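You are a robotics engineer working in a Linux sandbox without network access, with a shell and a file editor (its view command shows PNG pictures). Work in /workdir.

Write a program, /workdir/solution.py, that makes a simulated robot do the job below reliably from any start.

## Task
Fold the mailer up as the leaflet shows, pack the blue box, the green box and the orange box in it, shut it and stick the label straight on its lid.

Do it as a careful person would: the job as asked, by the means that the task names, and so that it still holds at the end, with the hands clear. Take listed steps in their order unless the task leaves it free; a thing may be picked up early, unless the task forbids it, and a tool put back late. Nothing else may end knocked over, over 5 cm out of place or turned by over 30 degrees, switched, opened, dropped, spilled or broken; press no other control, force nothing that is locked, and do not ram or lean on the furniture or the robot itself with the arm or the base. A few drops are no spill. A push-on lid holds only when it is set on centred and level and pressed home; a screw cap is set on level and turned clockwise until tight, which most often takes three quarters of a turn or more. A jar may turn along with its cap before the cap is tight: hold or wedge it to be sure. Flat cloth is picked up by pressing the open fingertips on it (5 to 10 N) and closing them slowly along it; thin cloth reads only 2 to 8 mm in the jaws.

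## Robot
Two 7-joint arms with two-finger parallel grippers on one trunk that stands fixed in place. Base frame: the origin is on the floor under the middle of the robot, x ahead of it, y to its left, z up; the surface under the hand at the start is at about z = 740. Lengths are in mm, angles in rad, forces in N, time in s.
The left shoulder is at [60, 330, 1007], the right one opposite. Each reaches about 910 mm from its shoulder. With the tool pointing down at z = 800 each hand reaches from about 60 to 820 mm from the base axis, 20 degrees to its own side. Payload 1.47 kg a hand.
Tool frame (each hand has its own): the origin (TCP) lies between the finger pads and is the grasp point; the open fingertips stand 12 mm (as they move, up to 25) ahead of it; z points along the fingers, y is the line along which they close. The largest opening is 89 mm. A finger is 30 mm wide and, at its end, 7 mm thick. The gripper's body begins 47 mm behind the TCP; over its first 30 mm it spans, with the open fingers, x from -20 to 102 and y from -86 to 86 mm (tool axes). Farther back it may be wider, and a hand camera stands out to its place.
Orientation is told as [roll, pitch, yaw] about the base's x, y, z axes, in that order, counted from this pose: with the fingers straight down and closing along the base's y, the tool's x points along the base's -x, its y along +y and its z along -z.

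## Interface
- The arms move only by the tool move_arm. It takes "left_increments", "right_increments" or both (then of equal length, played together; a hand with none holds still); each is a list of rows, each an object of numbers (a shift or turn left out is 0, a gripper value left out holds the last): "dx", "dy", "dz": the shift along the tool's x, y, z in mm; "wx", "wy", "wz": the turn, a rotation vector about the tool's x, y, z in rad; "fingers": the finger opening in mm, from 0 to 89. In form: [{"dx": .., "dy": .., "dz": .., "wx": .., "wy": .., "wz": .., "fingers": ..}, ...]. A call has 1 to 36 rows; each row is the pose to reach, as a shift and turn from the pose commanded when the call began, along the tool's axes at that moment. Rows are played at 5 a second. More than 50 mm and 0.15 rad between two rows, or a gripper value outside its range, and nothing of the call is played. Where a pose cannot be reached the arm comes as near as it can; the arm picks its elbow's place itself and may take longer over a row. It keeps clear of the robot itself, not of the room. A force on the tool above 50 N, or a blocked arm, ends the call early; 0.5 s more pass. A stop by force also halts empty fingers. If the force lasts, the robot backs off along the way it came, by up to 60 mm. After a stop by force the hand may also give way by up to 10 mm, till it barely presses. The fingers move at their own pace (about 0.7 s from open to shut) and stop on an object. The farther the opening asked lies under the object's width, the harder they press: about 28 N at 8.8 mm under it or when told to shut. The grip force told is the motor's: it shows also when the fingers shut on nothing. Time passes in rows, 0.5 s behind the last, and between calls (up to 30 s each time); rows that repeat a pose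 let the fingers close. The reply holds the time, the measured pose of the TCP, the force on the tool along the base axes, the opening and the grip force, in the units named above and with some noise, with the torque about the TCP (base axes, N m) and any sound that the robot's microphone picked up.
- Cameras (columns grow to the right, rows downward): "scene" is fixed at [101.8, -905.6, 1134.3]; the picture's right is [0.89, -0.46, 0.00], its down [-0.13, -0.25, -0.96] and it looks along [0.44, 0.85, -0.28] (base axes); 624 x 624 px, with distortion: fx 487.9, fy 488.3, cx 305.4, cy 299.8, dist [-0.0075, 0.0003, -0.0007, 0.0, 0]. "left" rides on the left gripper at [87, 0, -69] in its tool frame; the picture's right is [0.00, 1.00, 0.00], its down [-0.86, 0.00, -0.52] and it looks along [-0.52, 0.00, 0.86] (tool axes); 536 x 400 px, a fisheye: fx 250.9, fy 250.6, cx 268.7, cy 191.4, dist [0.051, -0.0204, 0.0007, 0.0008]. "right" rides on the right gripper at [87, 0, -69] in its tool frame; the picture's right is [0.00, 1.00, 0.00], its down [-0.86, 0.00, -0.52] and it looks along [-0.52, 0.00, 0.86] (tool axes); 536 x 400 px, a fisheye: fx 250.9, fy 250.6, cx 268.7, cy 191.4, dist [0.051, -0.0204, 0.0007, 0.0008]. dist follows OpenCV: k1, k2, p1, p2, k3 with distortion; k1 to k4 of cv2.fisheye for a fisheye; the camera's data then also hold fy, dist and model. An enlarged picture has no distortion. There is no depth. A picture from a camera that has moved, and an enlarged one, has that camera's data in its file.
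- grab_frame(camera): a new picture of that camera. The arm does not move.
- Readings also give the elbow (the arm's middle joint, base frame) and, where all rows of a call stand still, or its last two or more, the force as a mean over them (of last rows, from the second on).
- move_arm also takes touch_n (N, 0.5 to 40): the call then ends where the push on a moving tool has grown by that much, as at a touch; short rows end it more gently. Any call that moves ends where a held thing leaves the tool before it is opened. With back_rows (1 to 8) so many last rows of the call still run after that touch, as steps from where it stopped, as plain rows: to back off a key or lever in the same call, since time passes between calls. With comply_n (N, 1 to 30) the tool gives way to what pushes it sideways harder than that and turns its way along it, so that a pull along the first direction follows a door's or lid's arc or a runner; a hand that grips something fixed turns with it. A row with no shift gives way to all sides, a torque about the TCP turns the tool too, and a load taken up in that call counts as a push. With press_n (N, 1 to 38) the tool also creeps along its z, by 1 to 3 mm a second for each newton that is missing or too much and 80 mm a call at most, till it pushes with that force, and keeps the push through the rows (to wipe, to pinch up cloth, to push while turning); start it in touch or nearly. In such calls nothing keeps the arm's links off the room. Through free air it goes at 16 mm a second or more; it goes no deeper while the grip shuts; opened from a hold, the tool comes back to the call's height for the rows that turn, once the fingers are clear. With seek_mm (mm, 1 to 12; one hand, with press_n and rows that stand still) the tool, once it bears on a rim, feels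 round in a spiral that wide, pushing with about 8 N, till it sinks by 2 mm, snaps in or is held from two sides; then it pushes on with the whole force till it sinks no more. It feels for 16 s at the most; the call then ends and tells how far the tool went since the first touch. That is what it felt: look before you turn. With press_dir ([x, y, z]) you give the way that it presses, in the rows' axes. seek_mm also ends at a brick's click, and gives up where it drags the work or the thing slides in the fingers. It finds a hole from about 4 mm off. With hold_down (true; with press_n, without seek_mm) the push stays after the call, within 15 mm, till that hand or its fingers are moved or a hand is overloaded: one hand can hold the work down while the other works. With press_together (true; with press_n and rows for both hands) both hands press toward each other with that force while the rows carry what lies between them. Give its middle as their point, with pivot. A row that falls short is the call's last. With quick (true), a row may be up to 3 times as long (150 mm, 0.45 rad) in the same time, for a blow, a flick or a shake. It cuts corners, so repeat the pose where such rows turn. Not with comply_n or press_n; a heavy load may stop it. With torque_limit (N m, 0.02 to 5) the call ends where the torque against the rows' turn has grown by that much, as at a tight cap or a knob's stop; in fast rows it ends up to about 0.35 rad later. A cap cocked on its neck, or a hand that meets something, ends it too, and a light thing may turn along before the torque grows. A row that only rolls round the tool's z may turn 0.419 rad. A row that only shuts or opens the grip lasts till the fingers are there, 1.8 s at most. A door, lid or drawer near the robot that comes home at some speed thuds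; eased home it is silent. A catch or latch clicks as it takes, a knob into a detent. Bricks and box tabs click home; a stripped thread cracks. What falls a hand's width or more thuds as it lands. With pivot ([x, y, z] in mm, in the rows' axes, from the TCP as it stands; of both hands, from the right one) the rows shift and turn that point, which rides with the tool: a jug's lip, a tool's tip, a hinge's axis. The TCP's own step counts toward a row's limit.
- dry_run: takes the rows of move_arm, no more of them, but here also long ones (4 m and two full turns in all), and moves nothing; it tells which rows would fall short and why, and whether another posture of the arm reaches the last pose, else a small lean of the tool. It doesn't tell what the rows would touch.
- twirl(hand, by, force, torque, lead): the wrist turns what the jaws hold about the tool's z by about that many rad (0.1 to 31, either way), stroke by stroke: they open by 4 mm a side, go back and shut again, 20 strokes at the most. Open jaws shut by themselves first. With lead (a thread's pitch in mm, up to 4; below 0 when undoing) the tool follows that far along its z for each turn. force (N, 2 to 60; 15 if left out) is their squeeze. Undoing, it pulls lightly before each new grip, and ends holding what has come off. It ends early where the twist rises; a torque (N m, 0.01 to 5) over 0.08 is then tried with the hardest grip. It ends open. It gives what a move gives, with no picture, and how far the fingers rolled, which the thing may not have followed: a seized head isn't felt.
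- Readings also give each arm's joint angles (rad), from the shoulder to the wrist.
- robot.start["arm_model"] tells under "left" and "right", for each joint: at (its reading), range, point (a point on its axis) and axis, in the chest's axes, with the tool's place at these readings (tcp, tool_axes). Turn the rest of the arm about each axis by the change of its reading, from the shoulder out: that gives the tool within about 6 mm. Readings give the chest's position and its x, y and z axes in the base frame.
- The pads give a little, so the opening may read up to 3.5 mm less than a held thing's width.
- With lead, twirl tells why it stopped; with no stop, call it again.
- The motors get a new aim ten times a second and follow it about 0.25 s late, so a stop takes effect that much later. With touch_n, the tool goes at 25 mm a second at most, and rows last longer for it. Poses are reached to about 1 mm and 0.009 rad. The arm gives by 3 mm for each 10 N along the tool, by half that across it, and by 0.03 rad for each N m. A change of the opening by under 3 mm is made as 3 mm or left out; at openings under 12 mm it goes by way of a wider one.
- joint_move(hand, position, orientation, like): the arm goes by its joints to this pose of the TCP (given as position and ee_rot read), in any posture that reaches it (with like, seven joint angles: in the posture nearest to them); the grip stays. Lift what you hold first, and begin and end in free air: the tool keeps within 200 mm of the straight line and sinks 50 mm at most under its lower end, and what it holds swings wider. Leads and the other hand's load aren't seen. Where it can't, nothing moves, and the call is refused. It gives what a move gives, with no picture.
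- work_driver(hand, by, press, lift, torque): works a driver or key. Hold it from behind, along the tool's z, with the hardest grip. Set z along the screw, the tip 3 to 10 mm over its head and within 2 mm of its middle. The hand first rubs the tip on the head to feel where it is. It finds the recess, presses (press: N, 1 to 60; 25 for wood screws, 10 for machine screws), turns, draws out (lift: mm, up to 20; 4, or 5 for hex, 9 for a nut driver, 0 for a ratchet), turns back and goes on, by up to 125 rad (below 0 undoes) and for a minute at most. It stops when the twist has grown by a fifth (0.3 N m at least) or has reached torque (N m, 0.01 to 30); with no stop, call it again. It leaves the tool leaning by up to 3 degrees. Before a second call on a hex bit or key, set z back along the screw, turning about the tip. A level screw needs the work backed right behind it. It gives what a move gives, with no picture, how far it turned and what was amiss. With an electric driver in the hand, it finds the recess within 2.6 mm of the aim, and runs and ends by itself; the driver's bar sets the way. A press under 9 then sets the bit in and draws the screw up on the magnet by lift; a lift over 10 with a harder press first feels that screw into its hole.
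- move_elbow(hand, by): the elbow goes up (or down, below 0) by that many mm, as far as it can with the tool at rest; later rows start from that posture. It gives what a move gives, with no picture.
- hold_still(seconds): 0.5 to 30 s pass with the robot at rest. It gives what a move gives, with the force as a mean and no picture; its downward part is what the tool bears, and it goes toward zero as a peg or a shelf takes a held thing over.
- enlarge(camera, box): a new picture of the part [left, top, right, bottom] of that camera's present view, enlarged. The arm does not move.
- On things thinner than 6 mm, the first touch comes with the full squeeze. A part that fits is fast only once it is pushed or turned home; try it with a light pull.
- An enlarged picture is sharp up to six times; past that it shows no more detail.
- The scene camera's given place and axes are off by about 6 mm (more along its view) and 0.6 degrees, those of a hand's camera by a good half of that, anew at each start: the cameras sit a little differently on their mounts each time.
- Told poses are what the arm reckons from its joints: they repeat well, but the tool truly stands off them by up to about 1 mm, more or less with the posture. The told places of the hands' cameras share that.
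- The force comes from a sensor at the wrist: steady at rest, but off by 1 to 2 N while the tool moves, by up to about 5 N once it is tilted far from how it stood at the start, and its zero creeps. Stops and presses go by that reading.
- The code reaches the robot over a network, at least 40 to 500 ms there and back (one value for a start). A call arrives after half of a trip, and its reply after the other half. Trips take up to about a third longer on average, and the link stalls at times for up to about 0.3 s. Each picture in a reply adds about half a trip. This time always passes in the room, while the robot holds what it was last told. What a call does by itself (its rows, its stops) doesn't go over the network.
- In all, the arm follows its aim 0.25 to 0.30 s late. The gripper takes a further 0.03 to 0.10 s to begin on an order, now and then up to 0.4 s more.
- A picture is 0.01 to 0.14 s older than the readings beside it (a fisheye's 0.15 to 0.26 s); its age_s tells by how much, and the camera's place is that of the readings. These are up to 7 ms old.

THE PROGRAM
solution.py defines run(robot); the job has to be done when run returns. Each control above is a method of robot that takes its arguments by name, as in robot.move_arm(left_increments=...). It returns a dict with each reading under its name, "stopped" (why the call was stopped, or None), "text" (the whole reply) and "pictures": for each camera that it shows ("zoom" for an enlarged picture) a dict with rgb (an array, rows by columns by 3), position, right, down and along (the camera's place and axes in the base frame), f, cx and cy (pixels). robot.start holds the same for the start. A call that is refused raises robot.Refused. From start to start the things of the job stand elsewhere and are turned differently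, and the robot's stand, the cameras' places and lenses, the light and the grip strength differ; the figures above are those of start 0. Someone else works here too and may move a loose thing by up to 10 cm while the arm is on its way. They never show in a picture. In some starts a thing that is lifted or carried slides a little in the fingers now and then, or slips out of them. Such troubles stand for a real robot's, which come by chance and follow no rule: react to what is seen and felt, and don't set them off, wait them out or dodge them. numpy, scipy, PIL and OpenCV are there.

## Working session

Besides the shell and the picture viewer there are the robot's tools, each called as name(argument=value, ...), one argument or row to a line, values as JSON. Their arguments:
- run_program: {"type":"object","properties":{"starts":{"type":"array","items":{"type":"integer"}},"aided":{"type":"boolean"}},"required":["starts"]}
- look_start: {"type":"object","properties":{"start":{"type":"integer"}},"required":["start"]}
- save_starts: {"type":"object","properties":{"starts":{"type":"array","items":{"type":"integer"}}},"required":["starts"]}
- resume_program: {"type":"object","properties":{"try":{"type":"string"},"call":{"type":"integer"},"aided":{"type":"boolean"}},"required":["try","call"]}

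Start 0 reads:
time_s: 0.0
left_position: [404.5, 284.9, 1057.8]
left_ee_rot: [0.0, 0.0, 0.0]
left_contact_force: [0.0, 0.0, 0.0]
left_torque: [0.0, 0.0, 0.0]
left_finger_gap: 88.9
left_finger_force: 0.0
left_joint angles: [0.532, -0.476, -0.318, 2.208, -0.147, 1.391, -2.866]
left_elbow: [-9.1, 390.1, 1290.1]
right_position: [448.2, -115.2, 986.9]
right_ee_rot: [0.0, 0.0, 0.0]
right_contact_force: [0.0, 0.0, 0.0]
right_torque: [0.0, 0.0, 0.0]
right_finger_gap: 88.9
right_finger_force: 0.1
right_joint angles: [0.559, -0.098, -0.051, 2.093, -0.007, 1.148, -2.632]
right_elbow: [81.0, -320.2, 1303.8]
chest position: [0.0, -0.2, 1007.2]
chest axes: [[1.0, -0.0002, 0.0], [0.0002, 1.0, 0.0], [0.0, 0.0, 1.0]]
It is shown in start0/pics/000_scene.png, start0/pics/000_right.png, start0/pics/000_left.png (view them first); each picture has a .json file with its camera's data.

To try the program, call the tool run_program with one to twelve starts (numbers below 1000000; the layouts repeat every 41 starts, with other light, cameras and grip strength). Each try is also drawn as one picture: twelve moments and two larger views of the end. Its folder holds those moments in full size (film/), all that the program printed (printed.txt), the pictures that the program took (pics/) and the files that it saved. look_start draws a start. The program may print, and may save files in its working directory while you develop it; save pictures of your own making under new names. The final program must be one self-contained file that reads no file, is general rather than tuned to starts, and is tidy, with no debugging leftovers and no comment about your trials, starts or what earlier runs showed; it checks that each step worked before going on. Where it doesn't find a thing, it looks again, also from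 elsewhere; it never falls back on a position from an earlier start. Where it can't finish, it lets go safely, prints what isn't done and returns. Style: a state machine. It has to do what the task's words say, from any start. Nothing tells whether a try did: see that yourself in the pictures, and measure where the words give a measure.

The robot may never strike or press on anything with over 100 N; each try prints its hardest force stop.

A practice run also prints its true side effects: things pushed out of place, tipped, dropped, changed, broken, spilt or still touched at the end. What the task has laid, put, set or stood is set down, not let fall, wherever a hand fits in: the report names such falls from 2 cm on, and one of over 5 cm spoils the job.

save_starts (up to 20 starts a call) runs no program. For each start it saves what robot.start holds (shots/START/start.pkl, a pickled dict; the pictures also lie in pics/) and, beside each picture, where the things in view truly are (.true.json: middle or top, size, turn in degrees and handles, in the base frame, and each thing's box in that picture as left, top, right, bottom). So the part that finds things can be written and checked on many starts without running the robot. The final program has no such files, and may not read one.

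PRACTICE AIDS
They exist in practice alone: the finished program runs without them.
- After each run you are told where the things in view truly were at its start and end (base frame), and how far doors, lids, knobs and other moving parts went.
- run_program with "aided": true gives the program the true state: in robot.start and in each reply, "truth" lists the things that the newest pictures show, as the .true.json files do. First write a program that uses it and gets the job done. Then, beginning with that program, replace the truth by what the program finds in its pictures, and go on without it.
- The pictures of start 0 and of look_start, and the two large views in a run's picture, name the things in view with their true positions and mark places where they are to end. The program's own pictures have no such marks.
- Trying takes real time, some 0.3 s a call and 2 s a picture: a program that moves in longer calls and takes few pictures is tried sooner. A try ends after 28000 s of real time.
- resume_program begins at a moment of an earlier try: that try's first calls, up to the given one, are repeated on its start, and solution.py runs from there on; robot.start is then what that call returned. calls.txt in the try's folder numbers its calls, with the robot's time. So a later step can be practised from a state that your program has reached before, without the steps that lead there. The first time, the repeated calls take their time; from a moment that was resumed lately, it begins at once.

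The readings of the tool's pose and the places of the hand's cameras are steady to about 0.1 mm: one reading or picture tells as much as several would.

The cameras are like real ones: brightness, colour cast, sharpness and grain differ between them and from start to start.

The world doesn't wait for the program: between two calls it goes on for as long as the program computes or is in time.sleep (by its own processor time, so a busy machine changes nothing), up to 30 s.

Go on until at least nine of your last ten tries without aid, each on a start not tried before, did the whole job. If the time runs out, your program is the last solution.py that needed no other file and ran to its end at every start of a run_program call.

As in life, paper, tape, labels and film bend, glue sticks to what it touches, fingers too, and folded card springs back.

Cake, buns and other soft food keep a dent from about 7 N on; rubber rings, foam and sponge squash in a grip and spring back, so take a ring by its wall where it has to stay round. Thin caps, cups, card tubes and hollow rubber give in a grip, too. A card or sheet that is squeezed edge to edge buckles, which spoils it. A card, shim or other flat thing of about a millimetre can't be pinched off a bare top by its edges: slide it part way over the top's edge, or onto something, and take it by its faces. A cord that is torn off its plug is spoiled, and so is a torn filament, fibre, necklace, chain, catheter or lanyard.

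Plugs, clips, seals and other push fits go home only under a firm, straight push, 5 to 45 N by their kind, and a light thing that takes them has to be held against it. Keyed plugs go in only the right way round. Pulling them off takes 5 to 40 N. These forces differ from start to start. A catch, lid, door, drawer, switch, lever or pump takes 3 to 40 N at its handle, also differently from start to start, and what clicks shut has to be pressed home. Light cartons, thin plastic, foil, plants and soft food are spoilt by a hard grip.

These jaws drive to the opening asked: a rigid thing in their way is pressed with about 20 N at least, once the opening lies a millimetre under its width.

```bash
cd /workdir; ls -laR . | head -50; cat start0/pics/*.json; nproc; free -g; python3 --version; python3 -c "import cv2, scipy, numpy; print(cv2.__version__, scipy.__version__, numpy.__version__)"
```

```text
.:
total 16
drwxr-xr-x  4 agent agent 4096 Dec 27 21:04 .
drwxr-xr-x 22 root  root  4096 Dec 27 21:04 ..
drwxr-xr-x  2 agent agent 4096 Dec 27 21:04 pics
drwxr-xr-x  3 agent agent 4096 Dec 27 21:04 start0

./pics:
total 8
drwxr-xr-x 2 agent agent 4096 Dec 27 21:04 .
drwxr-xr-x 4 agent agent 4096 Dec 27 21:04 ..

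./start0:
total 12
drwxr-xr-x 3 agent agent 4096 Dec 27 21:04 .
drwxr-xr-x 4 agent agent 4096 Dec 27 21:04 ..
drwxr-xr-x 2 agent agent 4096 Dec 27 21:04 pics

./start0/pics:
total 1228
drwxr-xr-x 2 agent agent   4096 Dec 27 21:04 .
drwxr-xr-x 3 agent agent   4096 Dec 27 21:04 ..
-rw-r--r-- 1 agent agent    269 Jan  1  1970 000_left.json
-rw-r--r-- 1 agent agent 351932 Jan  1  1970 000_left.png
-rw-r--r-- 1 agent agent    271 Jan  1  1970 000_right.json
-rw-r--r-- 1 agent agent 302428 Jan  1  1970 000_right.png
-rw-r--r-- 1 agent agent    271 Jan  1  1970 000_scene.json
-rw-r--r-- 1 agent agent 580406 Jan  1  1970 000_scene.png
{"position": [317.4, 285.0, 1127.1], "right": [-0.0022, 1.0, -0.0011], "down": [0.8554, 0.0025, 0.5181], "along": [0.5181, 0.0002, -0.8554], "f": 250.9, "cx": 268.7, "cy": 191.4, "fy": 250.6, "dist": [0.051, -0.0204, 0.0007, 0.0008], "model": "fisheye", "age_s": 0.221}{"position": [361.6, -116.0, 1055.1], "right": [-0.0016, 1.0, -0.0019], "down": [0.8555, 0.0024, 0.5177], "along": [0.5177, -0.0009, -0.8555], "f": 250.9, "cx": 268.7, "cy": 191.4, "fy": 250.6, "dist": [0.051, -0.0204, 0.0007, 0.0008], "model": "fisheye", "age_s": 0.205}{"position": [101.8, -905.6, 1134.3], "right": [0.89, -0.4559, 0.0], "down": [-0.1282, -0.2503, -0.9596], "along": [0.4375, 0.8541, -0.2813], "f": 487.9, "cx": 305.4, "cy": 299.8, "fy": 488.3, "dist": [-0.0075, 0.0003, -0.0007, 0.0, 0], "model": "radial", "age_s": 0.102}2
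               total        used        free      shared  buff/cache   available
Mem:               3           0           3           0           0           3
Swap:              0           0           0
Python 3.13.15
4.12.0 1.16.1 2.3.5
```

View /workdir/start0/pics/000_scene.png

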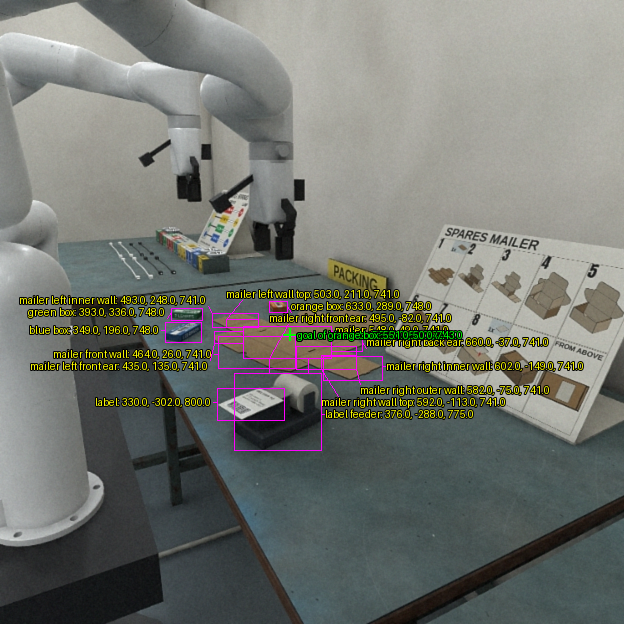

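View /workdir/start0/pics/000_right.png

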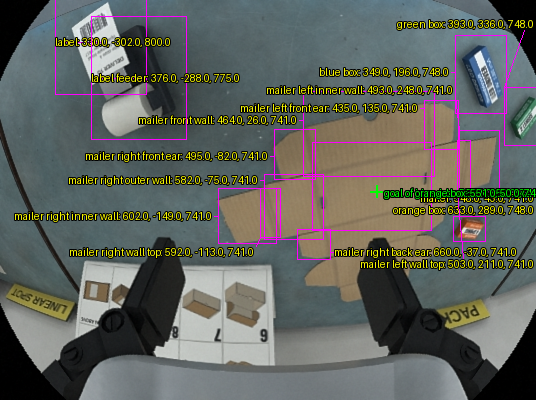

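View /workdir/start0/pics/000_left.png

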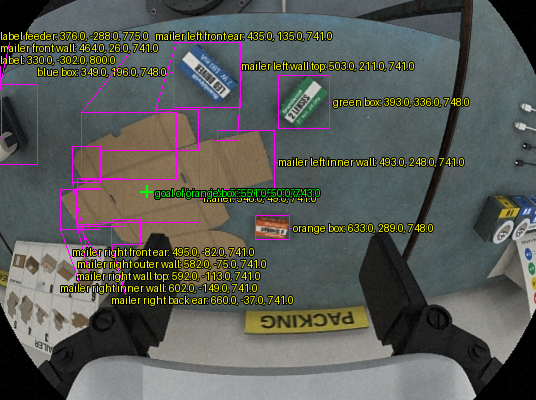

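save_starts(
  starts=[0,1,2,3,4,5,6,7,8,9,10,11,12,13,14,15,16,17,18,19],
)

```text
shots/0: start.pkl, pics/000_scene.true.json, pics/000_right.true.json, pics/000_left.true.json
shots/1: start.pkl, pics/000_scene.true.json, pics/000_right.true.json, pics/000_left.true.json
shots/2: start.pkl, pics/000_scene.true.json, pics/000_right.true.json, pics/000_left.true.json
shots/3: start.pkl, pics/000_scene.true.json, pics/000_right.true.json, pics/000_left.true.json
shots/4: start.pkl, pics/000_scene.true.json, pics/000_right.true.json, pics/000_left.true.json
shots/5: start.pkl, pics/000_scene.true.json, pics/000_right.true.json, pics/000_left.true.json
shots/6: start.pkl, pics/000_scene.true.json, pics/000_right.true.json, pics/000_left.true.json
shots/7: start.pkl, pics/000_scene.true.json, pics/000_right.true.json, pics/000_left.true.json
shots/8: start.pkl, pics/000_scene.true.json, pics/000_right.true.json, pics/000_left.true.json
shots/9: start.pkl, pics/000_scene.true.json, pics/000_right.true.json, pics/000_left.true.json
shots/10: start.pkl, pics/000_scene.true.json, pics/000_right.true.json, pics/000_left.true.json
shots/11: start.pkl, pics/000_scene.true.json, pics/000_right.true.json, pics/000_left.true.json
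shots/12: start.pkl, pics/000_scene.true.json, pics/000_right.true.json, pics/000_left.true.json
shots/13: start.pkl, pics/000_scene.true.json, pics/000_right.true.json, pics/000_left.true.json
shots/14: start.pkl, pics/000_scene.true.json, pics/000_right.true.json, pics/000_left.true.json
shots/15: start.pkl, pics/000_scene.true.json, pics/000_right.true.json, pics/000_left.true.json
shots/16: start.pkl, pics/000_scene.true.json, pics/000_right.true.json, pics/000_left.true.json
shots/17: start.pkl, pics/000_scene.true.json, pics/000_right.true.json, pics/000_left.true.json
shots/18: start.pkl, pics/000_scene.true.json, pics/000_right.true.json, pics/000_left.true.json
shots/19: start.pkl, pics/000_scene.true.json, pics/000_right.true.json, pics/000_left.true.json
```

```bash
cd /workdir; ls -R shots | head -30; cat shots/0/pics/*right*.true.json
```

```text
shots:
0
1
10
11
12
13
14
15
16
17
18
19
2
3
4
5
6
7
8
9

shots/0:
pics
start.pkl

shots/0/pics:
000_left.json
000_left.png
000_left.true.json
{"time_s": 0.0, "things": [{"name": "mailer", "centre": [548.0, 49.0, 741.0], "size": [186.0, 103.0, 3.0], "yaw": -75.0, "tilt": 0, "foot_top_z": [740.0, 743.0], "box": [312, 142, 431, 230]}, {"name": "blue box", "centre": [349.0, 196.0, 748.0], "size": [84.0, 42.0, 17.0], "yaw": -137.0, "tilt": 0, "foot_top_z": [740.0, 757.0], "box": [455, 35, 506, 113]}, {"name": "mailer inside", "top": [551.0, 50.0, 743.0], "size": [142.0, 76.0], "yaw": -75.0}, {"name": "green box", "centre": [393.0, 336.0, 748.0], "size": [70.0, 40.0, 16.0], "yaw": 143.0, "tilt": 0, "foot_top_z": [740.0, 756.0], "box": [504, 87, 544, 145]}, {"name": "orange box", "centre": [633.0, 289.0, 748.0], "size": [60.0, 38.0, 16.0], "yaw": -100.0, "tilt": 0, "foot_top_z": [740.0, 756.0], "box": [453, 216, 485, 241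]}, {"name": "label", "centre": [330.0, -302.0, 800.0], "size": [56.0, 76.0, 0.0], "yaw": -73.0, "tilt": 0, "foot_top_z": [800.0, 801.0], "box": [55, -8, 146, 94]}, {"name": "mailer right front ear", "centre": [495.0, -82.0, 741.0], "handles": [[503.0, -97.0, 741.0]], "moves": "turns", "axis": [-0.96, -0.26, 0.0], "pivot": [487.0, -61.0, 741.0], "now": -0.0, "shut_open": [90.0, 0.0], "box": [274, 129, 315, 179]}, {"name": "mailer right outer wall", "centre": [582.0, -75.0, 741.0], "moves": "turns", "axis": [-0.96, -0.26, 0.0], "pivot": [572.0, -41.0, 741.0], "now": -0.0, "shut_open": [90.0, 0.0], "box": [264, 174, 323, 239]}, {"name": "mailer front wall", "centre": [464.0, 26.0, 741.0], "moves": "turns", "axis": [-0.26, 0.96, 0.0], "pivot": [498.0, 36.0, 741.0], "now": 0.0, "shut_open": [90.0, 0.0], "box": [303, 91, 434, 176]}, {"name": "mailer right wall top", "centre": [592.0, -113.0, 741.0], "moves": "turns", "axis": [-0.96, -0.26, 0.0], "pivot": [591.0, -109.0, 741.0], "now": -0.0, "shut_open": [90.0, 0.0], "box": [260, 188, 280, 237]}, {"name": "label feeder", "centre": [376.0, -288.0, 775.0], "size": [70.0, 125.0, 70.0], "yaw": -73.0, "tilt": 0, "foot_top_z": [740.0, 810.0], "box": [91, 16, 186, 139]}, {"name": "mailer right inner wall", "centre": [602.0, -149.0, 741.0], "handles": [[609.0, -176.0, 741.0]], "moves": "turns", "axis": [-0.96, -0.26, 0.0], "pivot": [593.0, -116.0, 741.0], "now": -0.0, "shut_open": [90.0, 0.0], "box": [218, 188, 276, 243]}, {"name": "mailer left inner wall", "centre": [493.0, 248.0, 741.0], "handles": [[486.0, 274.0, 741.0]], "moves": "turns", "axis": [0.96, 0.26, 0.0], "pivot": [503.0, 214.0, 741.0], "now": -0.0, "shut_open": [90.0, 0.0], "box": [459, 130, 499, 191]}, {"name": "mailer right back ear", "centre": [660.0, -37.0, 741.0],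 "handles": [[660.0, -54.0, 741.0]], "moves": "turns", "axis": [-0.96, -0.26, 0.0], "pivot": [656.0, -15.0, 741.0], "now": 0.0, "shut_open": [90.0, 0.0], "box": [297, 229, 330, 259]}, {"name": "mailer left wall top", "centre": [503.0, 211.0, 741.0], "moves": "turns", "axis": [0.96, 0.26, 0.0], "pivot": [504.0, 208.0, 741.0], "now": -0.0, "shut_open": [90.0, 0.0], "box": [457, 140, 470, 192]}, {"name": "mailer left front ear", "centre": [435.0, 135.0, 741.0], "handles": [[435.0, 152.0, 741.0]], "moves": "turns", "axis": [0.96, 0.26, 0.0], "pivot": [439.0, 113.0, 741.0], "now": -0.0, "shut_open": [90.0, 0.0], "box": [424, 100, 458, 149]}]}
```

save_starts(
  starts=[20,21,22,23,24,25,26,27,28,29,30,31,32,33,34,35,36,37,38,39],
)

```text
shots/20: start.pkl, pics/000_scene.true.json, pics/000_right.true.json, pics/000_left.true.json
shots/21: start.pkl, pics/000_scene.true.json, pics/000_right.true.json, pics/000_left.true.json
shots/22: start.pkl, pics/000_scene.true.json, pics/000_right.true.json, pics/000_left.true.json
shots/23: start.pkl, pics/000_scene.true.json, pics/000_right.true.json, pics/000_left.true.json
shots/24: start.pkl, pics/000_scene.true.json, pics/000_right.true.json, pics/000_left.true.json
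shots/25: start.pkl, pics/000_scene.true.json, pics/000_right.true.json, pics/000_left.true.json
shots/26: start.pkl, pics/000_scene.true.json, pics/000_right.true.json, pics/000_left.true.json
shots/27: start.pkl, pics/000_scene.true.json, pics/000_right.true.json, pics/000_left.true.json
shots/28: start.pkl, pics/000_scene.true.json, pics/000_right.true.json, pics/000_left.true.json
shots/29: start.pkl, pics/000_scene.true.json, pics/000_right.true.json, pics/000_left.true.json
shots/30: start.pkl, pics/000_scene.true.json, pics/000_right.true.json, pics/000_left.true.json
shots/31: start.pkl, pics/000_scene.true.json, pics/000_right.true.json, pics/000_left.true.json
shots/32: start.pkl, pics/000_scene.true.json, pics/000_right.true.json, pics/000_left.true.json
shots/33: start.pkl, pics/000_scene.true.json, pics/000_right.true.json, pics/000_left.true.json
shots/34: start.pkl, pics/000_scene.true.json, pics/000_right.true.json, pics/000_left.true.json
shots/35: start.pkl, pics/000_scene.true.json, pics/000_right.true.json, pics/000_left.true.json
shots/36: start.pkl, pics/000_scene.true.json, pics/000_right.true.json, pics/000_left.true.json
shots/37: start.pkl, pics/000_scene.true.json, pics/000_right.true.json, pics/000_left.true.json
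shots/38: start.pkl, pics/000_scene.true.json, pics/000_right.true.json, pics/000_left.true.json
shots/39: start.pkl, pics/000_scene.true.json, pics/000_right.true.json, pics/000_left.true.json
```

```bash
cd /workdir; python3 -c "
import json,glob,pickle
d={}
for f in sorted(glob.glob('shots/0/pics/*.true.json')):
    for t in json.load(open(f))['things']:
        t.pop('box',None)
        d[t['name']]=t
for k,v in d.items(): print(v)
s=pickle.load(open('shots/0/start.pkl','rb'))
for k,v in s.items():
    if k=='pictures':
        for c,p in v.items(): print(c,{a:(b if a!='rgb' else b.shape) for a,b in p.items()})
    else: print(k,repr(v))
"
```

```text
{'name': 'mailer', 'centre': [548.0, 49.0, 741.0], 'size': [186.0, 103.0, 3.0], 'yaw': -75.0, 'tilt': 0, 'foot_top_z': [740.0, 743.0]}
{'name': 'blue box', 'centre': [349.0, 196.0, 748.0], 'size': [84.0, 42.0, 17.0], 'yaw': -137.0, 'tilt': 0, 'foot_top_z': [740.0, 757.0]}
{'name': 'mailer inside', 'top': [551.0, 50.0, 743.0], 'size': [142.0, 76.0], 'yaw': -75.0}
{'name': 'green box', 'centre': [393.0, 336.0, 748.0], 'size': [70.0, 40.0, 16.0], 'yaw': 143.0, 'tilt': 0, 'foot_top_z': [740.0, 756.0]}
{'name': 'orange box', 'centre': [633.0, 289.0, 748.0], 'size': [60.0, 38.0, 16.0], 'yaw': -100.0, 'tilt': 0, 'foot_top_z': [740.0, 756.0]}
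{'name': 'label', 'centre': [330.0, -302.0, 800.0], 'size': [56.0, 76.0, 0.0], 'yaw': -73.0, 'tilt': 0, 'foot_top_z': [800.0, 801.0]}
{'name': 'mailer right front ear', 'centre': [495.0, -82.0, 741.0], 'handles': [[503.0, -97.0, 741.0]], 'moves': 'turns', 'axis': [-0.96, -0.26, 0.0], 'pivot': [487.0, -61.0, 741.0], 'now': -0.0, 'shut_open': [90.0, 0.0]}
{'name': 'mailer right outer wall', 'centre': [582.0, -75.0, 741.0], 'moves': 'turns', 'axis': [-0.96, -0.26, 0.0], 'pivot': [572.0, -41.0, 741.0], 'now': -0.0, 'shut_open': [90.0, 0.0]}
{'name': 'mailer front wall', 'centre': [464.0, 26.0, 741.0], 'moves': 'turns', 'axis': [-0.26, 0.96, 0.0], 'pivot': [498.0, 36.0, 741.0], 'now': 0.0, 'shut_open': [90.0, 0.0]}
{'name': 'mailer right wall top', 'centre': [592.0, -113.0, 741.0], 'moves': 'turns', 'axis': [-0.96, -0.26, 0.0], 'pivot': [591.0, -109.0, 741.0], 'now': -0.0, 'shut_open': [90.0, 0.0]}
{'name': 'label feeder', 'centre': [376.0, -288.0, 775.0], 'size': [70.0, 125.0, 70.0], 'yaw': -73.0, 'tilt': 0, 'foot_top_z': [740.0, 810.0]}
{'name': 'mailer right inner wall', 'centre': [602.0, -149.0, 741.0], 'handles': [[609.0, -176.0, 741.0]], 'moves': 'turns', 'axis': [-0.96, -0.26, 0.0], 'pivot': [593.0, -116.0, 741.0], 'now': -0.0, 'shut_open': [90.0, 0.0]}
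{'name': 'mailer left inner wall', 'centre': [493.0, 248.0, 741.0], 'handles': [[486.0, 274.0, 741.0]], 'moves': 'turns', 'axis': [0.96, 0.26, 0.0], 'pivot': [503.0, 214.0, 741.0], 'now': -0.0, 'shut_open': [90.0, 0.0]}
{'name': 'mailer right back ear', 'centre': [660.0, -37.0, 741.0], 'handles': [[660.0, -54.0, 741.0]], 'moves': 'turns', 'axis': [-0.96, -0.26, 0.0], 'pivot': [656.0, -15.0, 741.0], 'now': 0.0, 'shut_open': [90.0, 0.0]}
{'name': 'mailer left wall top', 'centre': [503.0, 211.0, 741.0], 'moves': 'turns', 'axis': [0.96, 0.26, 0.0], 'pivot': [504.0, 208.0, 741.0], 'now': -0.0, 'shut_open': [90.0, 0.0]}
{'name': 'mailer left front ear', 'centre': [435.0, 135.0, 741.0], 'handles': [[435.0, 152.0, 741.0]], 'moves': 'turns', 'axis': [0.96, 0.26, 0.0], 'pivot': [439.0, 113.0, 741.0], 'now': -0.0, 'shut_open': [90.0, 0.0]}
stopped None
text 'time_s: 0.0\nleft_position: [404.5, 284.9, 1057.8]\nleft_ee_rot: [0.0, 0.0, 0.0]\nleft_contact_force: [0.0, 0.0, 0.0]\nleft_torque: [0.0, 0.0, 0.0]\nleft_finger_gap: 88.9\nleft_finger_force: 0.0\nleft_joint angles: [0.532, -0.476, -0.318, 2.208, -0.147, 1.391, -2.866]\nleft_elbow: [-9.1, 390.1, 1290.1]\nright_position: [448.2, -115.2, 986.9]\nright_ee_rot: [0.0, 0.0, 0.0]\nright_contact_force: [0.0, 0.0, 0.0]\nright_torque: [0.0, 0.0, 0.0]\nright_finger_gap: 88.9\nright_finger_force: 0.1\nright_joint angles: [0.559, -0.098, -0.051, 2.093, -0.007, 1.148, -2.632]\nright_elbow: [81.0, -320.2, 1303.8]\nchest position: [0.0, -0.2, 1007.2]\nchest axes: [[1.0, -0.0002, 0.0], [0.0002, 1.0, 0.0], [0.0, 0.0, 1.0]]'
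time_s 0.0
left_position [404.5, 284.9, 1057.8]
left_ee_rot [0.0, 0.0, 0.0]
left_contact_force [0.0, 0.0, 0.0]
left_torque [0.0, 0.0, 0.0]
left_finger_gap 88.9
left_finger_force 0.0
left_joint angles [0.532, -0.476, -0.318, 2.208, -0.147, 1.391, -2.866]
left_elbow [-9.1, 390.1, 1290.1]
right_position [448.2, -115.2, 986.9]
right_ee_rot [0.0, 0.0, 0.0]
right_contact_force [0.0, 0.0, 0.0]
right_torque [0.0, 0.0, 0.0]
right_finger_gap 88.9
right_finger_force 0.1
right_joint angles [0.559, -0.098, -0.051, 2.093, -0.007, 1.148, -2.632]
right_elbow [81.0, -320.2, 1303.8]
chest position [0.0, -0.2, 1007.2]
chest axes [[1.0, -0.0002, 0.0], [0.0002, 1.0, 0.0], [0.0, 0.0, 1.0]]
scene {'position': array([ 101.8, -905.6, 1134.3]), 'right': array([ 0.89  , -0.4559,  0.    ]), 'down': array([-0.1282, -0.2503, -0.9596]), 'along': array([ 0.4375,  0.8541, -0.2813]), 'f': 487.9, 'cx': 305.4, 'cy': 299.8, 'fy': 488.3, 'dist': array([-0.0075,  0.0003, -0.0007,  0.    ,  0.    ]), 'model': 'radial', 'age_s': 0.102, 'rgb': (624, 624, 3)}
right {'position': array([ 361.6, -116. , 1055.1]), 'right': array([-0.0016,  1.    , -0.0019]), 'down': array([0.8555, 0.0024, 0.5177]), 'along': array([ 0.5177, -0.0009, -0.8555]), 'f': 250.9, 'cx': 268.7, 'cy': 191.4, 'fy': 250.6, 'dist': array([ 0.051 , -0.0204,  0.0007,  0.0008]), 'model': 'fisheye', 'age_s': 0.205, 'rgb': (400, 536, 3)}
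left {'position': array([ 317.4,  285. , 1127.1]), 'right': array([-0.0022,  1.    , -0.0011]), 'down': array([0.8554, 0.0025, 0.5181]), 'along': array([ 5.181e-01,  2.000e-04, -8.554e-01]), 'f': 250.9, 'cx': 268.7, 'cy': 191.4, 'fy': 250.6, 'dist': array([ 0.051 , -0.0204,  0.0007,  0.0008]), 'model': 'fisheye', 'age_s': 0.221, 'rgb': (400, 536, 3)}
arm_model {'left': {'at': [0.53233, -0.47613, -0.31678, 2.20784, -0.14573, 1.39103, -2.86583], 'range': [[-3.05433, 3.05433], [-2.02458, 2.05949], [-3.05433, 3.05433], [-0.05236, 3.15905], [-3.05433, 3.05433], [-1.65806, 3.10669], [-3.05433, 3.05433]], 'point': [[60.0, 330.0, 0.0], [60.0, 330.0, 0.0], [-55.7, 398.2, 260.4], [-9.2, 389.8, 283.3], [331.3, 305.3, 297.6], [331.3, 305.3, 297.6], [404.5, 284.7, 200.6]], 'axis': [[0.0, 0.0, -1.0], [0.5075, 0.8616, 0.0], [0.395, -0.2327, -0.8888], [0.2437, 0.9593, -0.1428], [-0.947, 0.2672, 0.1785], [0.2716, 0.9624, 0.0002], [-0.0004, -0.0001, 1.0]], 'slides': [False, False, False, False, False, False, False], 'tcp': [404.6, 284.7, 50.8], 'tool_axes': [[-1.0, -0.0008, -0.0004], [-0.0008, 1.0, 0.0001], [0.0004, 0.0001, -1.0]]}, 'right': {'at': [0.55868, -0.09791, -0.05096, 2.09213, -0.00628, 1.14773, -2.63161], 'range': [[-3.05433, 3.05433], [-2.02458, 2.05949], [-3.05433, 3.05433], [-0.05236, 3.15905], [-3.05433, 3.05433], [-1.65806, 3.10669], [-3.05433, 3.05433]], 'point': [[60.0, -330.0, 0.0], [60.0, -330.0, 0.0], [35.7, -345.2, 291.6], [81.4, -319.8, 296.7], [381.8, -152.1, 226.6], [381.8, -152.1, 226.6], [448.2, -115.0, 129.6]], 'axis': [[0.0, 0.0, 1.0], [-0.5301, 0.848, 0.0], [-0.0829, -0.0518, 0.9952], [-0.4865, 0.8737, 0.005], [0.7955, 0.4453, -0.4109], [-0.4887, 0.8725, -0.0007], [0.0, -0.0008, -1.0]], 'slides': [False, False, False, False, False, False, False], 'tcp': [448.2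, -115.2, -20.2], 'tool_axes': [[-1.0, -0.0006, 0.0], [-0.0006, 1.0, -0.0008], [0.0, -0.0008, -1.0]]}}
```

```bash
cd /workdir; cat > solution.py <<'EOF'
import numpy as np, pickle
def run(robot):
    print(robot.start.get('truth'))
    r=robot.enlarge(camera='scene', box=[380,215,624,459])
    r=robot.enlarge(camera='scene', box=[420,225,530,335])
    r=robot.enlarge(camera='scene', box=[515,240,624,350])
    r=robot.enlarge(camera='scene', box=[395,300,505,410])
    r=robot.enlarge(camera='scene', box=[490,320,610,440])
    r=robot.enlarge(camera='scene', box=[200,350,330,460])
    r=robot.enlarge(camera='right', box=[200,70,520,310])
    print(r['text'], {k:v for k,v in r['pictures']['zoom'].items() if k!='rgb'}, r['pictures']['zoom']['rgb'].shape)
    print(dir(robot))
    # move the right hand over the mailer
    rows=[dict(dx=-60*i/6, dy=160*i/6) for i in range(1,7)]
    r=robot.move_arm(right_increments=rows, left_increments=[dict(dy=100*i/6) for i in range(1,7)])
    print(r['text'], r.keys(), r['pictures'].keys())
    r=robot.grab_frame(camera='right')
    print(r['text'])
    print(r.get('truth'))
    r=robot.enlarge(camera='right', box=[100,20,440,275])
EOF
```

```text
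(no output)
```

run_program(
  starts=[0],
  aided=true,
)

```text
start 0: the program ran to its end; ended at 5 s after 10 calls; force stops 0; side effects: none; picture: runs/003_start0/film.png
truly, at the start (base frame, mm): mailer middle [548.0, 49.0, 741.0], turned -75.0 degrees; blue box middle [349.0, 196.0, 748.0], turned -137.0 degrees; mailer inside top [551.0, 50.0, 743.0], turned -75.0 degrees; green box middle [393.0, 336.0, 748.0], turned 143.0 degrees; orange box middle [633.0, 289.0, 748.0], turned -100.0 degrees; label middle [330.0, -302.0, 800.0], turned -73.0 degrees; mailer right front ear middle [495.0, -82.0, 741.0], turned to -0.0 degrees (shut 90.0, open 0.0); mailer right outer wall middle [582.0, -75.0, 741.0], turned to -0.0 degrees (shut 90.0, open 0.0); mailer front wall middle [464.0, 26.0, 741.0], turned to 0.0 degrees (shut 90.0, open 0.0); mailer right wall top middle [592.0, -113.0, 741.0], turned to -0.0 degrees (shut 90.0, open 0.0); label feeder middle [376.0, -288.0, 775.0], turned -73.0 degrees; mailer right inner wall middle [602.0, -149.0, 741.0], turned to -0.0 degrees (shut 90.0, open 0.0); mailer left inner wall middle [493.0, 248.0, 741.0], turned to -0.0 degrees (shut 90.0, open 0.0); mailer right back ear middle [660.0, -37.0, 741.0], turned to 0.0 degrees (shut 90.0, open 0.0); mailer left wall top middle [503.0, 211.0, 741.0], turned to -0.0 degrees (shut 90.0, open 0.0); mailer left front ear middle [435.0, 135.0, 741.0], turned to -0.0 degrees (shut 90.0, open 0.0)
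truly, at the end (base frame, mm): mailer middle [548.0, 49.0, 741.0], turned -75.0 degrees; blue box middle [349.0, 196.0, 748.0], turned -137.0 degrees; mailer inside top [551.0, 50.0, 743.0], turned -75.0 degrees; green box middle [393.0, 336.0, 748.0], turned 143.0 degrees; orange box middle [633.0, 289.0, 748.0], turned -100.0 degrees; label middle [330.0, -302.0, 800.0], turned -73.0 degrees; mailer front wall middle [464.0, 26.0, 741.0], turned to 0.0 degrees (shut 90.0, open 0.0); mailer left front ear middle [435.0, 135.0, 741.0], turned to -0.0 degrees (shut 90.0, open 0.0); mailer back wall middle [632.0, 72.0, 741.0], turned to -0.0 degrees (shut 90.0, open 0.0); mailer right front ear middle [495.0, -82.0, 741.0], turned to -0.0 degrees (shut 90.0, open 0.0); mailer left outer wall middle [514.0, 174.0, 741.0], turned to -0.0 degrees (shut 90.0, open 0.0); mailer right outer wall middle [582.0, -75.0, 741.0], turned to -0.0 degrees (shut 90.0, open 0.0); mailer left back ear middle [600.0, 180.0, 741.0], turned to 0.0 degrees (shut 90.0, open 0.0); mailer left wall top middle [503.0, 211.0, 741.0], turned to -0.0 degrees (shut 90.0, open 0.0); mailer right back ear middle [660.0, -37.0, 741.0], turned to 0.0 degrees (shut 90.0, open 0.0); mailer right wall top middle [592.0, -113.0, 741.0], turned to -0.0 degrees (shut 90.0, open 0.0)
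truly, parts that move: mailer right front ear turns from 90 (shut) to 0 (open) degrees: -0 at the start, -0 to -0 on the way, -0 at the end; mailer right outer wall turns from 90 (shut) to 0 (open) degrees: -0 at the start, -0 to -0 on the way, -0 at the end; mailer front wall turns from 90 (shut) to 0 (open) degrees: 0 at the start, 0 to 0 on the way, 0 at the end; mailer right wall top turns from 90 (shut) to 0 (open) degrees: -0 at the start, -0 to -0 on the way, -0 at the end; mailer right inner wall turns from 90 (shut) to 0 (open) degrees: -0 at the start, -0 to -0 on the way, -0 at the end; mailer left inner wall turns from 90 (shut) to 0 (open) degrees: -0 at the start, -0 to -0 on the way, -0 at the end; mailer right back ear turns from 90 (shut) to 0 (open) degrees: 0 at the start, 0 to 0 on the way, 0 at the end; mailer left wall top turns from 90 (shut) to 0 (open) degrees: -0 at the start, -0 to -0 on the way, -0 at the end
 757.0]}, {'name': 'mailer inside', 'top': [551.0, 50.0, 743.0], 'size': [142.0, 76.0], 'yaw': -75.0}, {'name': 'green box', 'centre': [393.0, 336.0, 748.0], 'size': [70.0, 40.0, 16.0], 'yaw': 143.0, 'tilt': 0, 'foot_top_z': [740.0, 756.0]}, {'name': 'orange box', 'centre': [633.0, 289.0, 748.0], 'size': [60.0, 38.0, 16.0], 'yaw': -100.0, 'tilt': 0, 'foot_top_z': [740.0, 756.0]}, {'name': 'label', 'centre': [330.0, -302.0, 800.0], 'size': [56.0, 76.0, 0.0], 'yaw': -73.0, 'tilt': 0, 'foot_top_z': [800.0, 801.0]}, {'name': 'mailer front wall', 'centre': [464.0, 26.0, 741.0], 'moves': 'turns', 'axis': [-0.26, 0.96, 0.0], 'pivot': [498.0, 36.0, 741.0], 'now': 0.0, 'shut_open': [90.0, 0.0]}, {'name': 'mailer left front ear', 'centre': [435.0, 135.0, 741.0], 'handles': [[435.0, 152.0, 741.0]], 'moves': 'turns', 'axis': [0.96, 0.26, 0.0], 'pivot':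 [439.0, 113.0, 741.0], 'now': -0.0, 'shut_open': [90.0, 0.0]}, {'name': 'mailer right front ear', 'centre': [495.0, -82.0, 741.0], 'handles': [[503.0, -97.0, 741.0]], 'moves': 'turns', 'axis': [-0.96, -0.26, 0.0], 'pivot': [487.0, -61.0, 741.0], 'now': -0.0, 'shut_open': [90.0, 0.0]}, {'name': 'mailer back wall', 'centre': [632.0, 72.0, 741.0], 'moves': 'turns', 'axis': [0.26, -0.96, 0.0], 'pivot': [597.0, 63.0, 741.0], 'now': -0.0, 'shut_open': [90.0, 0.0]}, {'name': 'mailer left outer wall', 'centre': [514.0, 174.0, 741.0], 'moves': 'turns', 'axis': [0.96, 0.26, 0.0], 'pivot': [523.0, 139.0, 741.0], 'now': -0.0, 'shut_open': [90.0, 0.0]}, {'name': 'mailer right outer wall', 'centre': [582.0, -75.0, 741.0], 'moves': 'turns', 'axis': [-0.96, -0.26, 0.0], 'pivot': [572.0, -41.0, 741.0], 'now': -0.0, 'shut_open': [90.0, 0.0]}, {'name': 'mailer left back ear', 'centre': [600.0, 180.0, 741.0], 'handles': [[592.0, 195.0, 741.0]], 'moves': 'turns', 'axis': [0.96, 0.26, 0.0], 'pivot': [609.0, 159.0, 741.0], 'now': 0.0, 'shut_open': [90.0, 0.0]}, {'name': 'mailer left wall top', 'centre': [503.0, 211.0, 741.0], 'moves': 'turns', 'axis': [0.96, 0.26, 0.0], 'pivot': [504.0, 208.0, 741.0], 'now': -0.0, 'shut_open': [90.0, 0.0]}, {'name': 'mailer right back ear', 'centre': [660.0, -37.0, 741.0], 'handles': [[660.0, -54.0, 741.0]], 'moves': 'turns', 'axis': [-0.96, -0.26, 0.0], 'pivot': [656.0, -15.0, 741.0], 'now': 0.0, 'shut_open': [90.0, 0.0]}, {'name': 'mailer right wall top', 'centre': [592.0, -113.0, 741.0], 'moves': 'turns', 'axis': [-0.96, -0.26, 0.0], 'pivot': [591.0, -109.0, 741.0], 'now': -0.0, 'shut_open': [90.0, 0.0]}]
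```

```bash
cd /workdir; ls -R runs/003_start0; cat runs/003_start0/calls.txt; tail -c 6000 runs/003_start0/printed.txt | head -c 3000
```

```text
runs/003_start0:
calls.txt
film
film.png
pics
printed.txt
solution.py

runs/003_start0/film:
00_0s.png
01_0s.png
02_0s.png
03_0s.png
04_0s.png
05_0s.png
06_5s.png
07_5s.png
08_5s.png
09_5s.png
10_5s.png
11_5s.png

runs/003_start0/pics:
000_left.json
000_left.png
000_right.json
000_right.png
000_scene.json
000_scene.png
001_zoom.json
001_zoom.png
002_zoom.json
002_zoom.png
003_zoom.json
003_zoom.png
004_zoom.json
004_zoom.png
005_zoom.json
005_zoom.png
006_zoom.json
006_zoom.png
007_zoom.json
007_zoom.png
009_right.json
009_right.png
010_zoom.json
010_zoom.png
1 0.1 s enlarge
2 0.4 s enlarge
3 0.7 s enlarge
4 1.0 s enlarge
5 1.3 s enlarge
6 1.6 s enlarge
7 1.9 s enlarge
8 3.9 s move_arm
9 4.1 s grab_frame
10 4.4 s enlarge
 -73.0, 'tilt': 0, 'foot_top_z': [740.0, 810.0]}, {'name': 'mailer right inner wall', 'centre': [602.0, -149.0, 741.0], 'handles': [[609.0, -176.0, 741.0]], 'moves': 'turns', 'axis': [-0.96, -0.26, 0.0], 'pivot': [593.0, -116.0, 741.0], 'now': -0.0, 'shut_open': [90.0, 0.0]}, {'name': 'mailer left inner wall', 'centre': [493.0, 248.0, 741.0], 'handles': [[486.0, 274.0, 741.0]], 'moves': 'turns', 'axis': [0.96, 0.26, 0.0], 'pivot': [503.0, 214.0, 741.0], 'now': -0.0, 'shut_open': [90.0, 0.0]}, {'name': 'mailer right back ear', 'centre': [660.0, -37.0, 741.0], 'handles': [[660.0, -54.0, 741.0]], 'moves': 'turns', 'axis': [-0.96, -0.26, 0.0], 'pivot': [656.0, -15.0, 741.0], 'now': 0.0, 'shut_open': [90.0, 0.0]}, {'name': 'mailer left wall top', 'centre': [503.0, 211.0, 741.0], 'moves': 'turns', 'axis': [0.96, 0.26, 0.0], 'pivot': [504.0, 208.0, 741.0], 'now': -0.0, 'shut_open': [90.0, 0.0]}, {'name': 'mailer left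 front ear', 'centre': [435.0, 135.0, 741.0], 'handles': [[435.0, 152.0, 741.0]], 'moves': 'turns', 'axis': [0.96, 0.26, 0.0], 'pivot': [439.0, 113.0, 741.0], 'now': -0.0, 'shut_open': [90.0, 0.0]}]
1.09 times; it has an f, cx and cy of its own {'position': array([ 361.7, -116. , 1055.1]), 'right': array([-0.0018,  1.    , -0.0019]), 'down': array([0.8555, 0.0025, 0.5177]), 'along': array([ 5.177e-01, -8.000e-04, -8.555e-01]), 'f': 272.3, 'cx': 81.8, 'cy': 271.0, 'age_s': 0.217} (536, 536, 3)
['Refused', '__class__', '__delattr__', '__dict__', '__dir__', '__doc__', '__eq__', '__firstlineno__', '__format__', '__ge__', '__getattr__', '__getattribute__', '__getstate__', '__gt__', '__hash__', '__init__', '__init_subclass__', '__le__', '__lt__', '__module__', '__ne__', '__new__', '__reduce__', '__reduce_ex__', '__repr__', '__setattr__', '__sizeof__', '__static_attributes__', '__str__', '__subclasshook__', '__weakref__', '_answer', '_n', 'start']
time_s: 3.9
left_position: [404.5, 384.6, 1058.0]
left_ee_rot: [-0.002, -0.002, 0.002]
left_contact_force: [0.0, -0.1, 0.2]
left_torque: [0.02, 0.0, 0.0]
left_finger_gap: 88.9
left_finger_force: 0.0
left_joint angles: [0.457, -0.513, -0.478, 2.201, -0.229, 1.408, -3.072]
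left_elbow: [-22.0, 397.1, 1285.0]
right_position: [507.5, 44.8, 987.1]
right_ee_rot: [-0.002, 0.0, 0.0]
right_contact_force: [0.1, -0.3, 0.0]
right_torque: [0.03, 0.01, 0.0]
right_finger_gap: 88.9
right_finger_force: 0.1
right_joint angles: [0.654, 0.382, 0.054, 1.484, -0.023, 1.278, -2.431]
right_elbow: [184.0, -231.0, 1259.1]
left joints allow a turn about the tool's z of: [1.047, -6.283]
right joints allow a turn about the tool's z of: [5.76, -0.698]
chest position: [0.0, -0.3, 1007.2]
chest axes: [[1.0, 0.0001, 0.0], [-0.0001, 1.0, 0.0001], [0.0, -0.0001, 1.0]] dict_keys(['stopped', 'text', 'time_s', 'left_position', 'left_ee_rot', 'left_contact_force', 'left_torque', 'left_finger_gap', 'left_finger_force', 'left_joint angles', 'left_elbow', 'right_position', 'right_ee_rot', 'right_contact_force', 'right_torque', 'right_finger_gap', 
```

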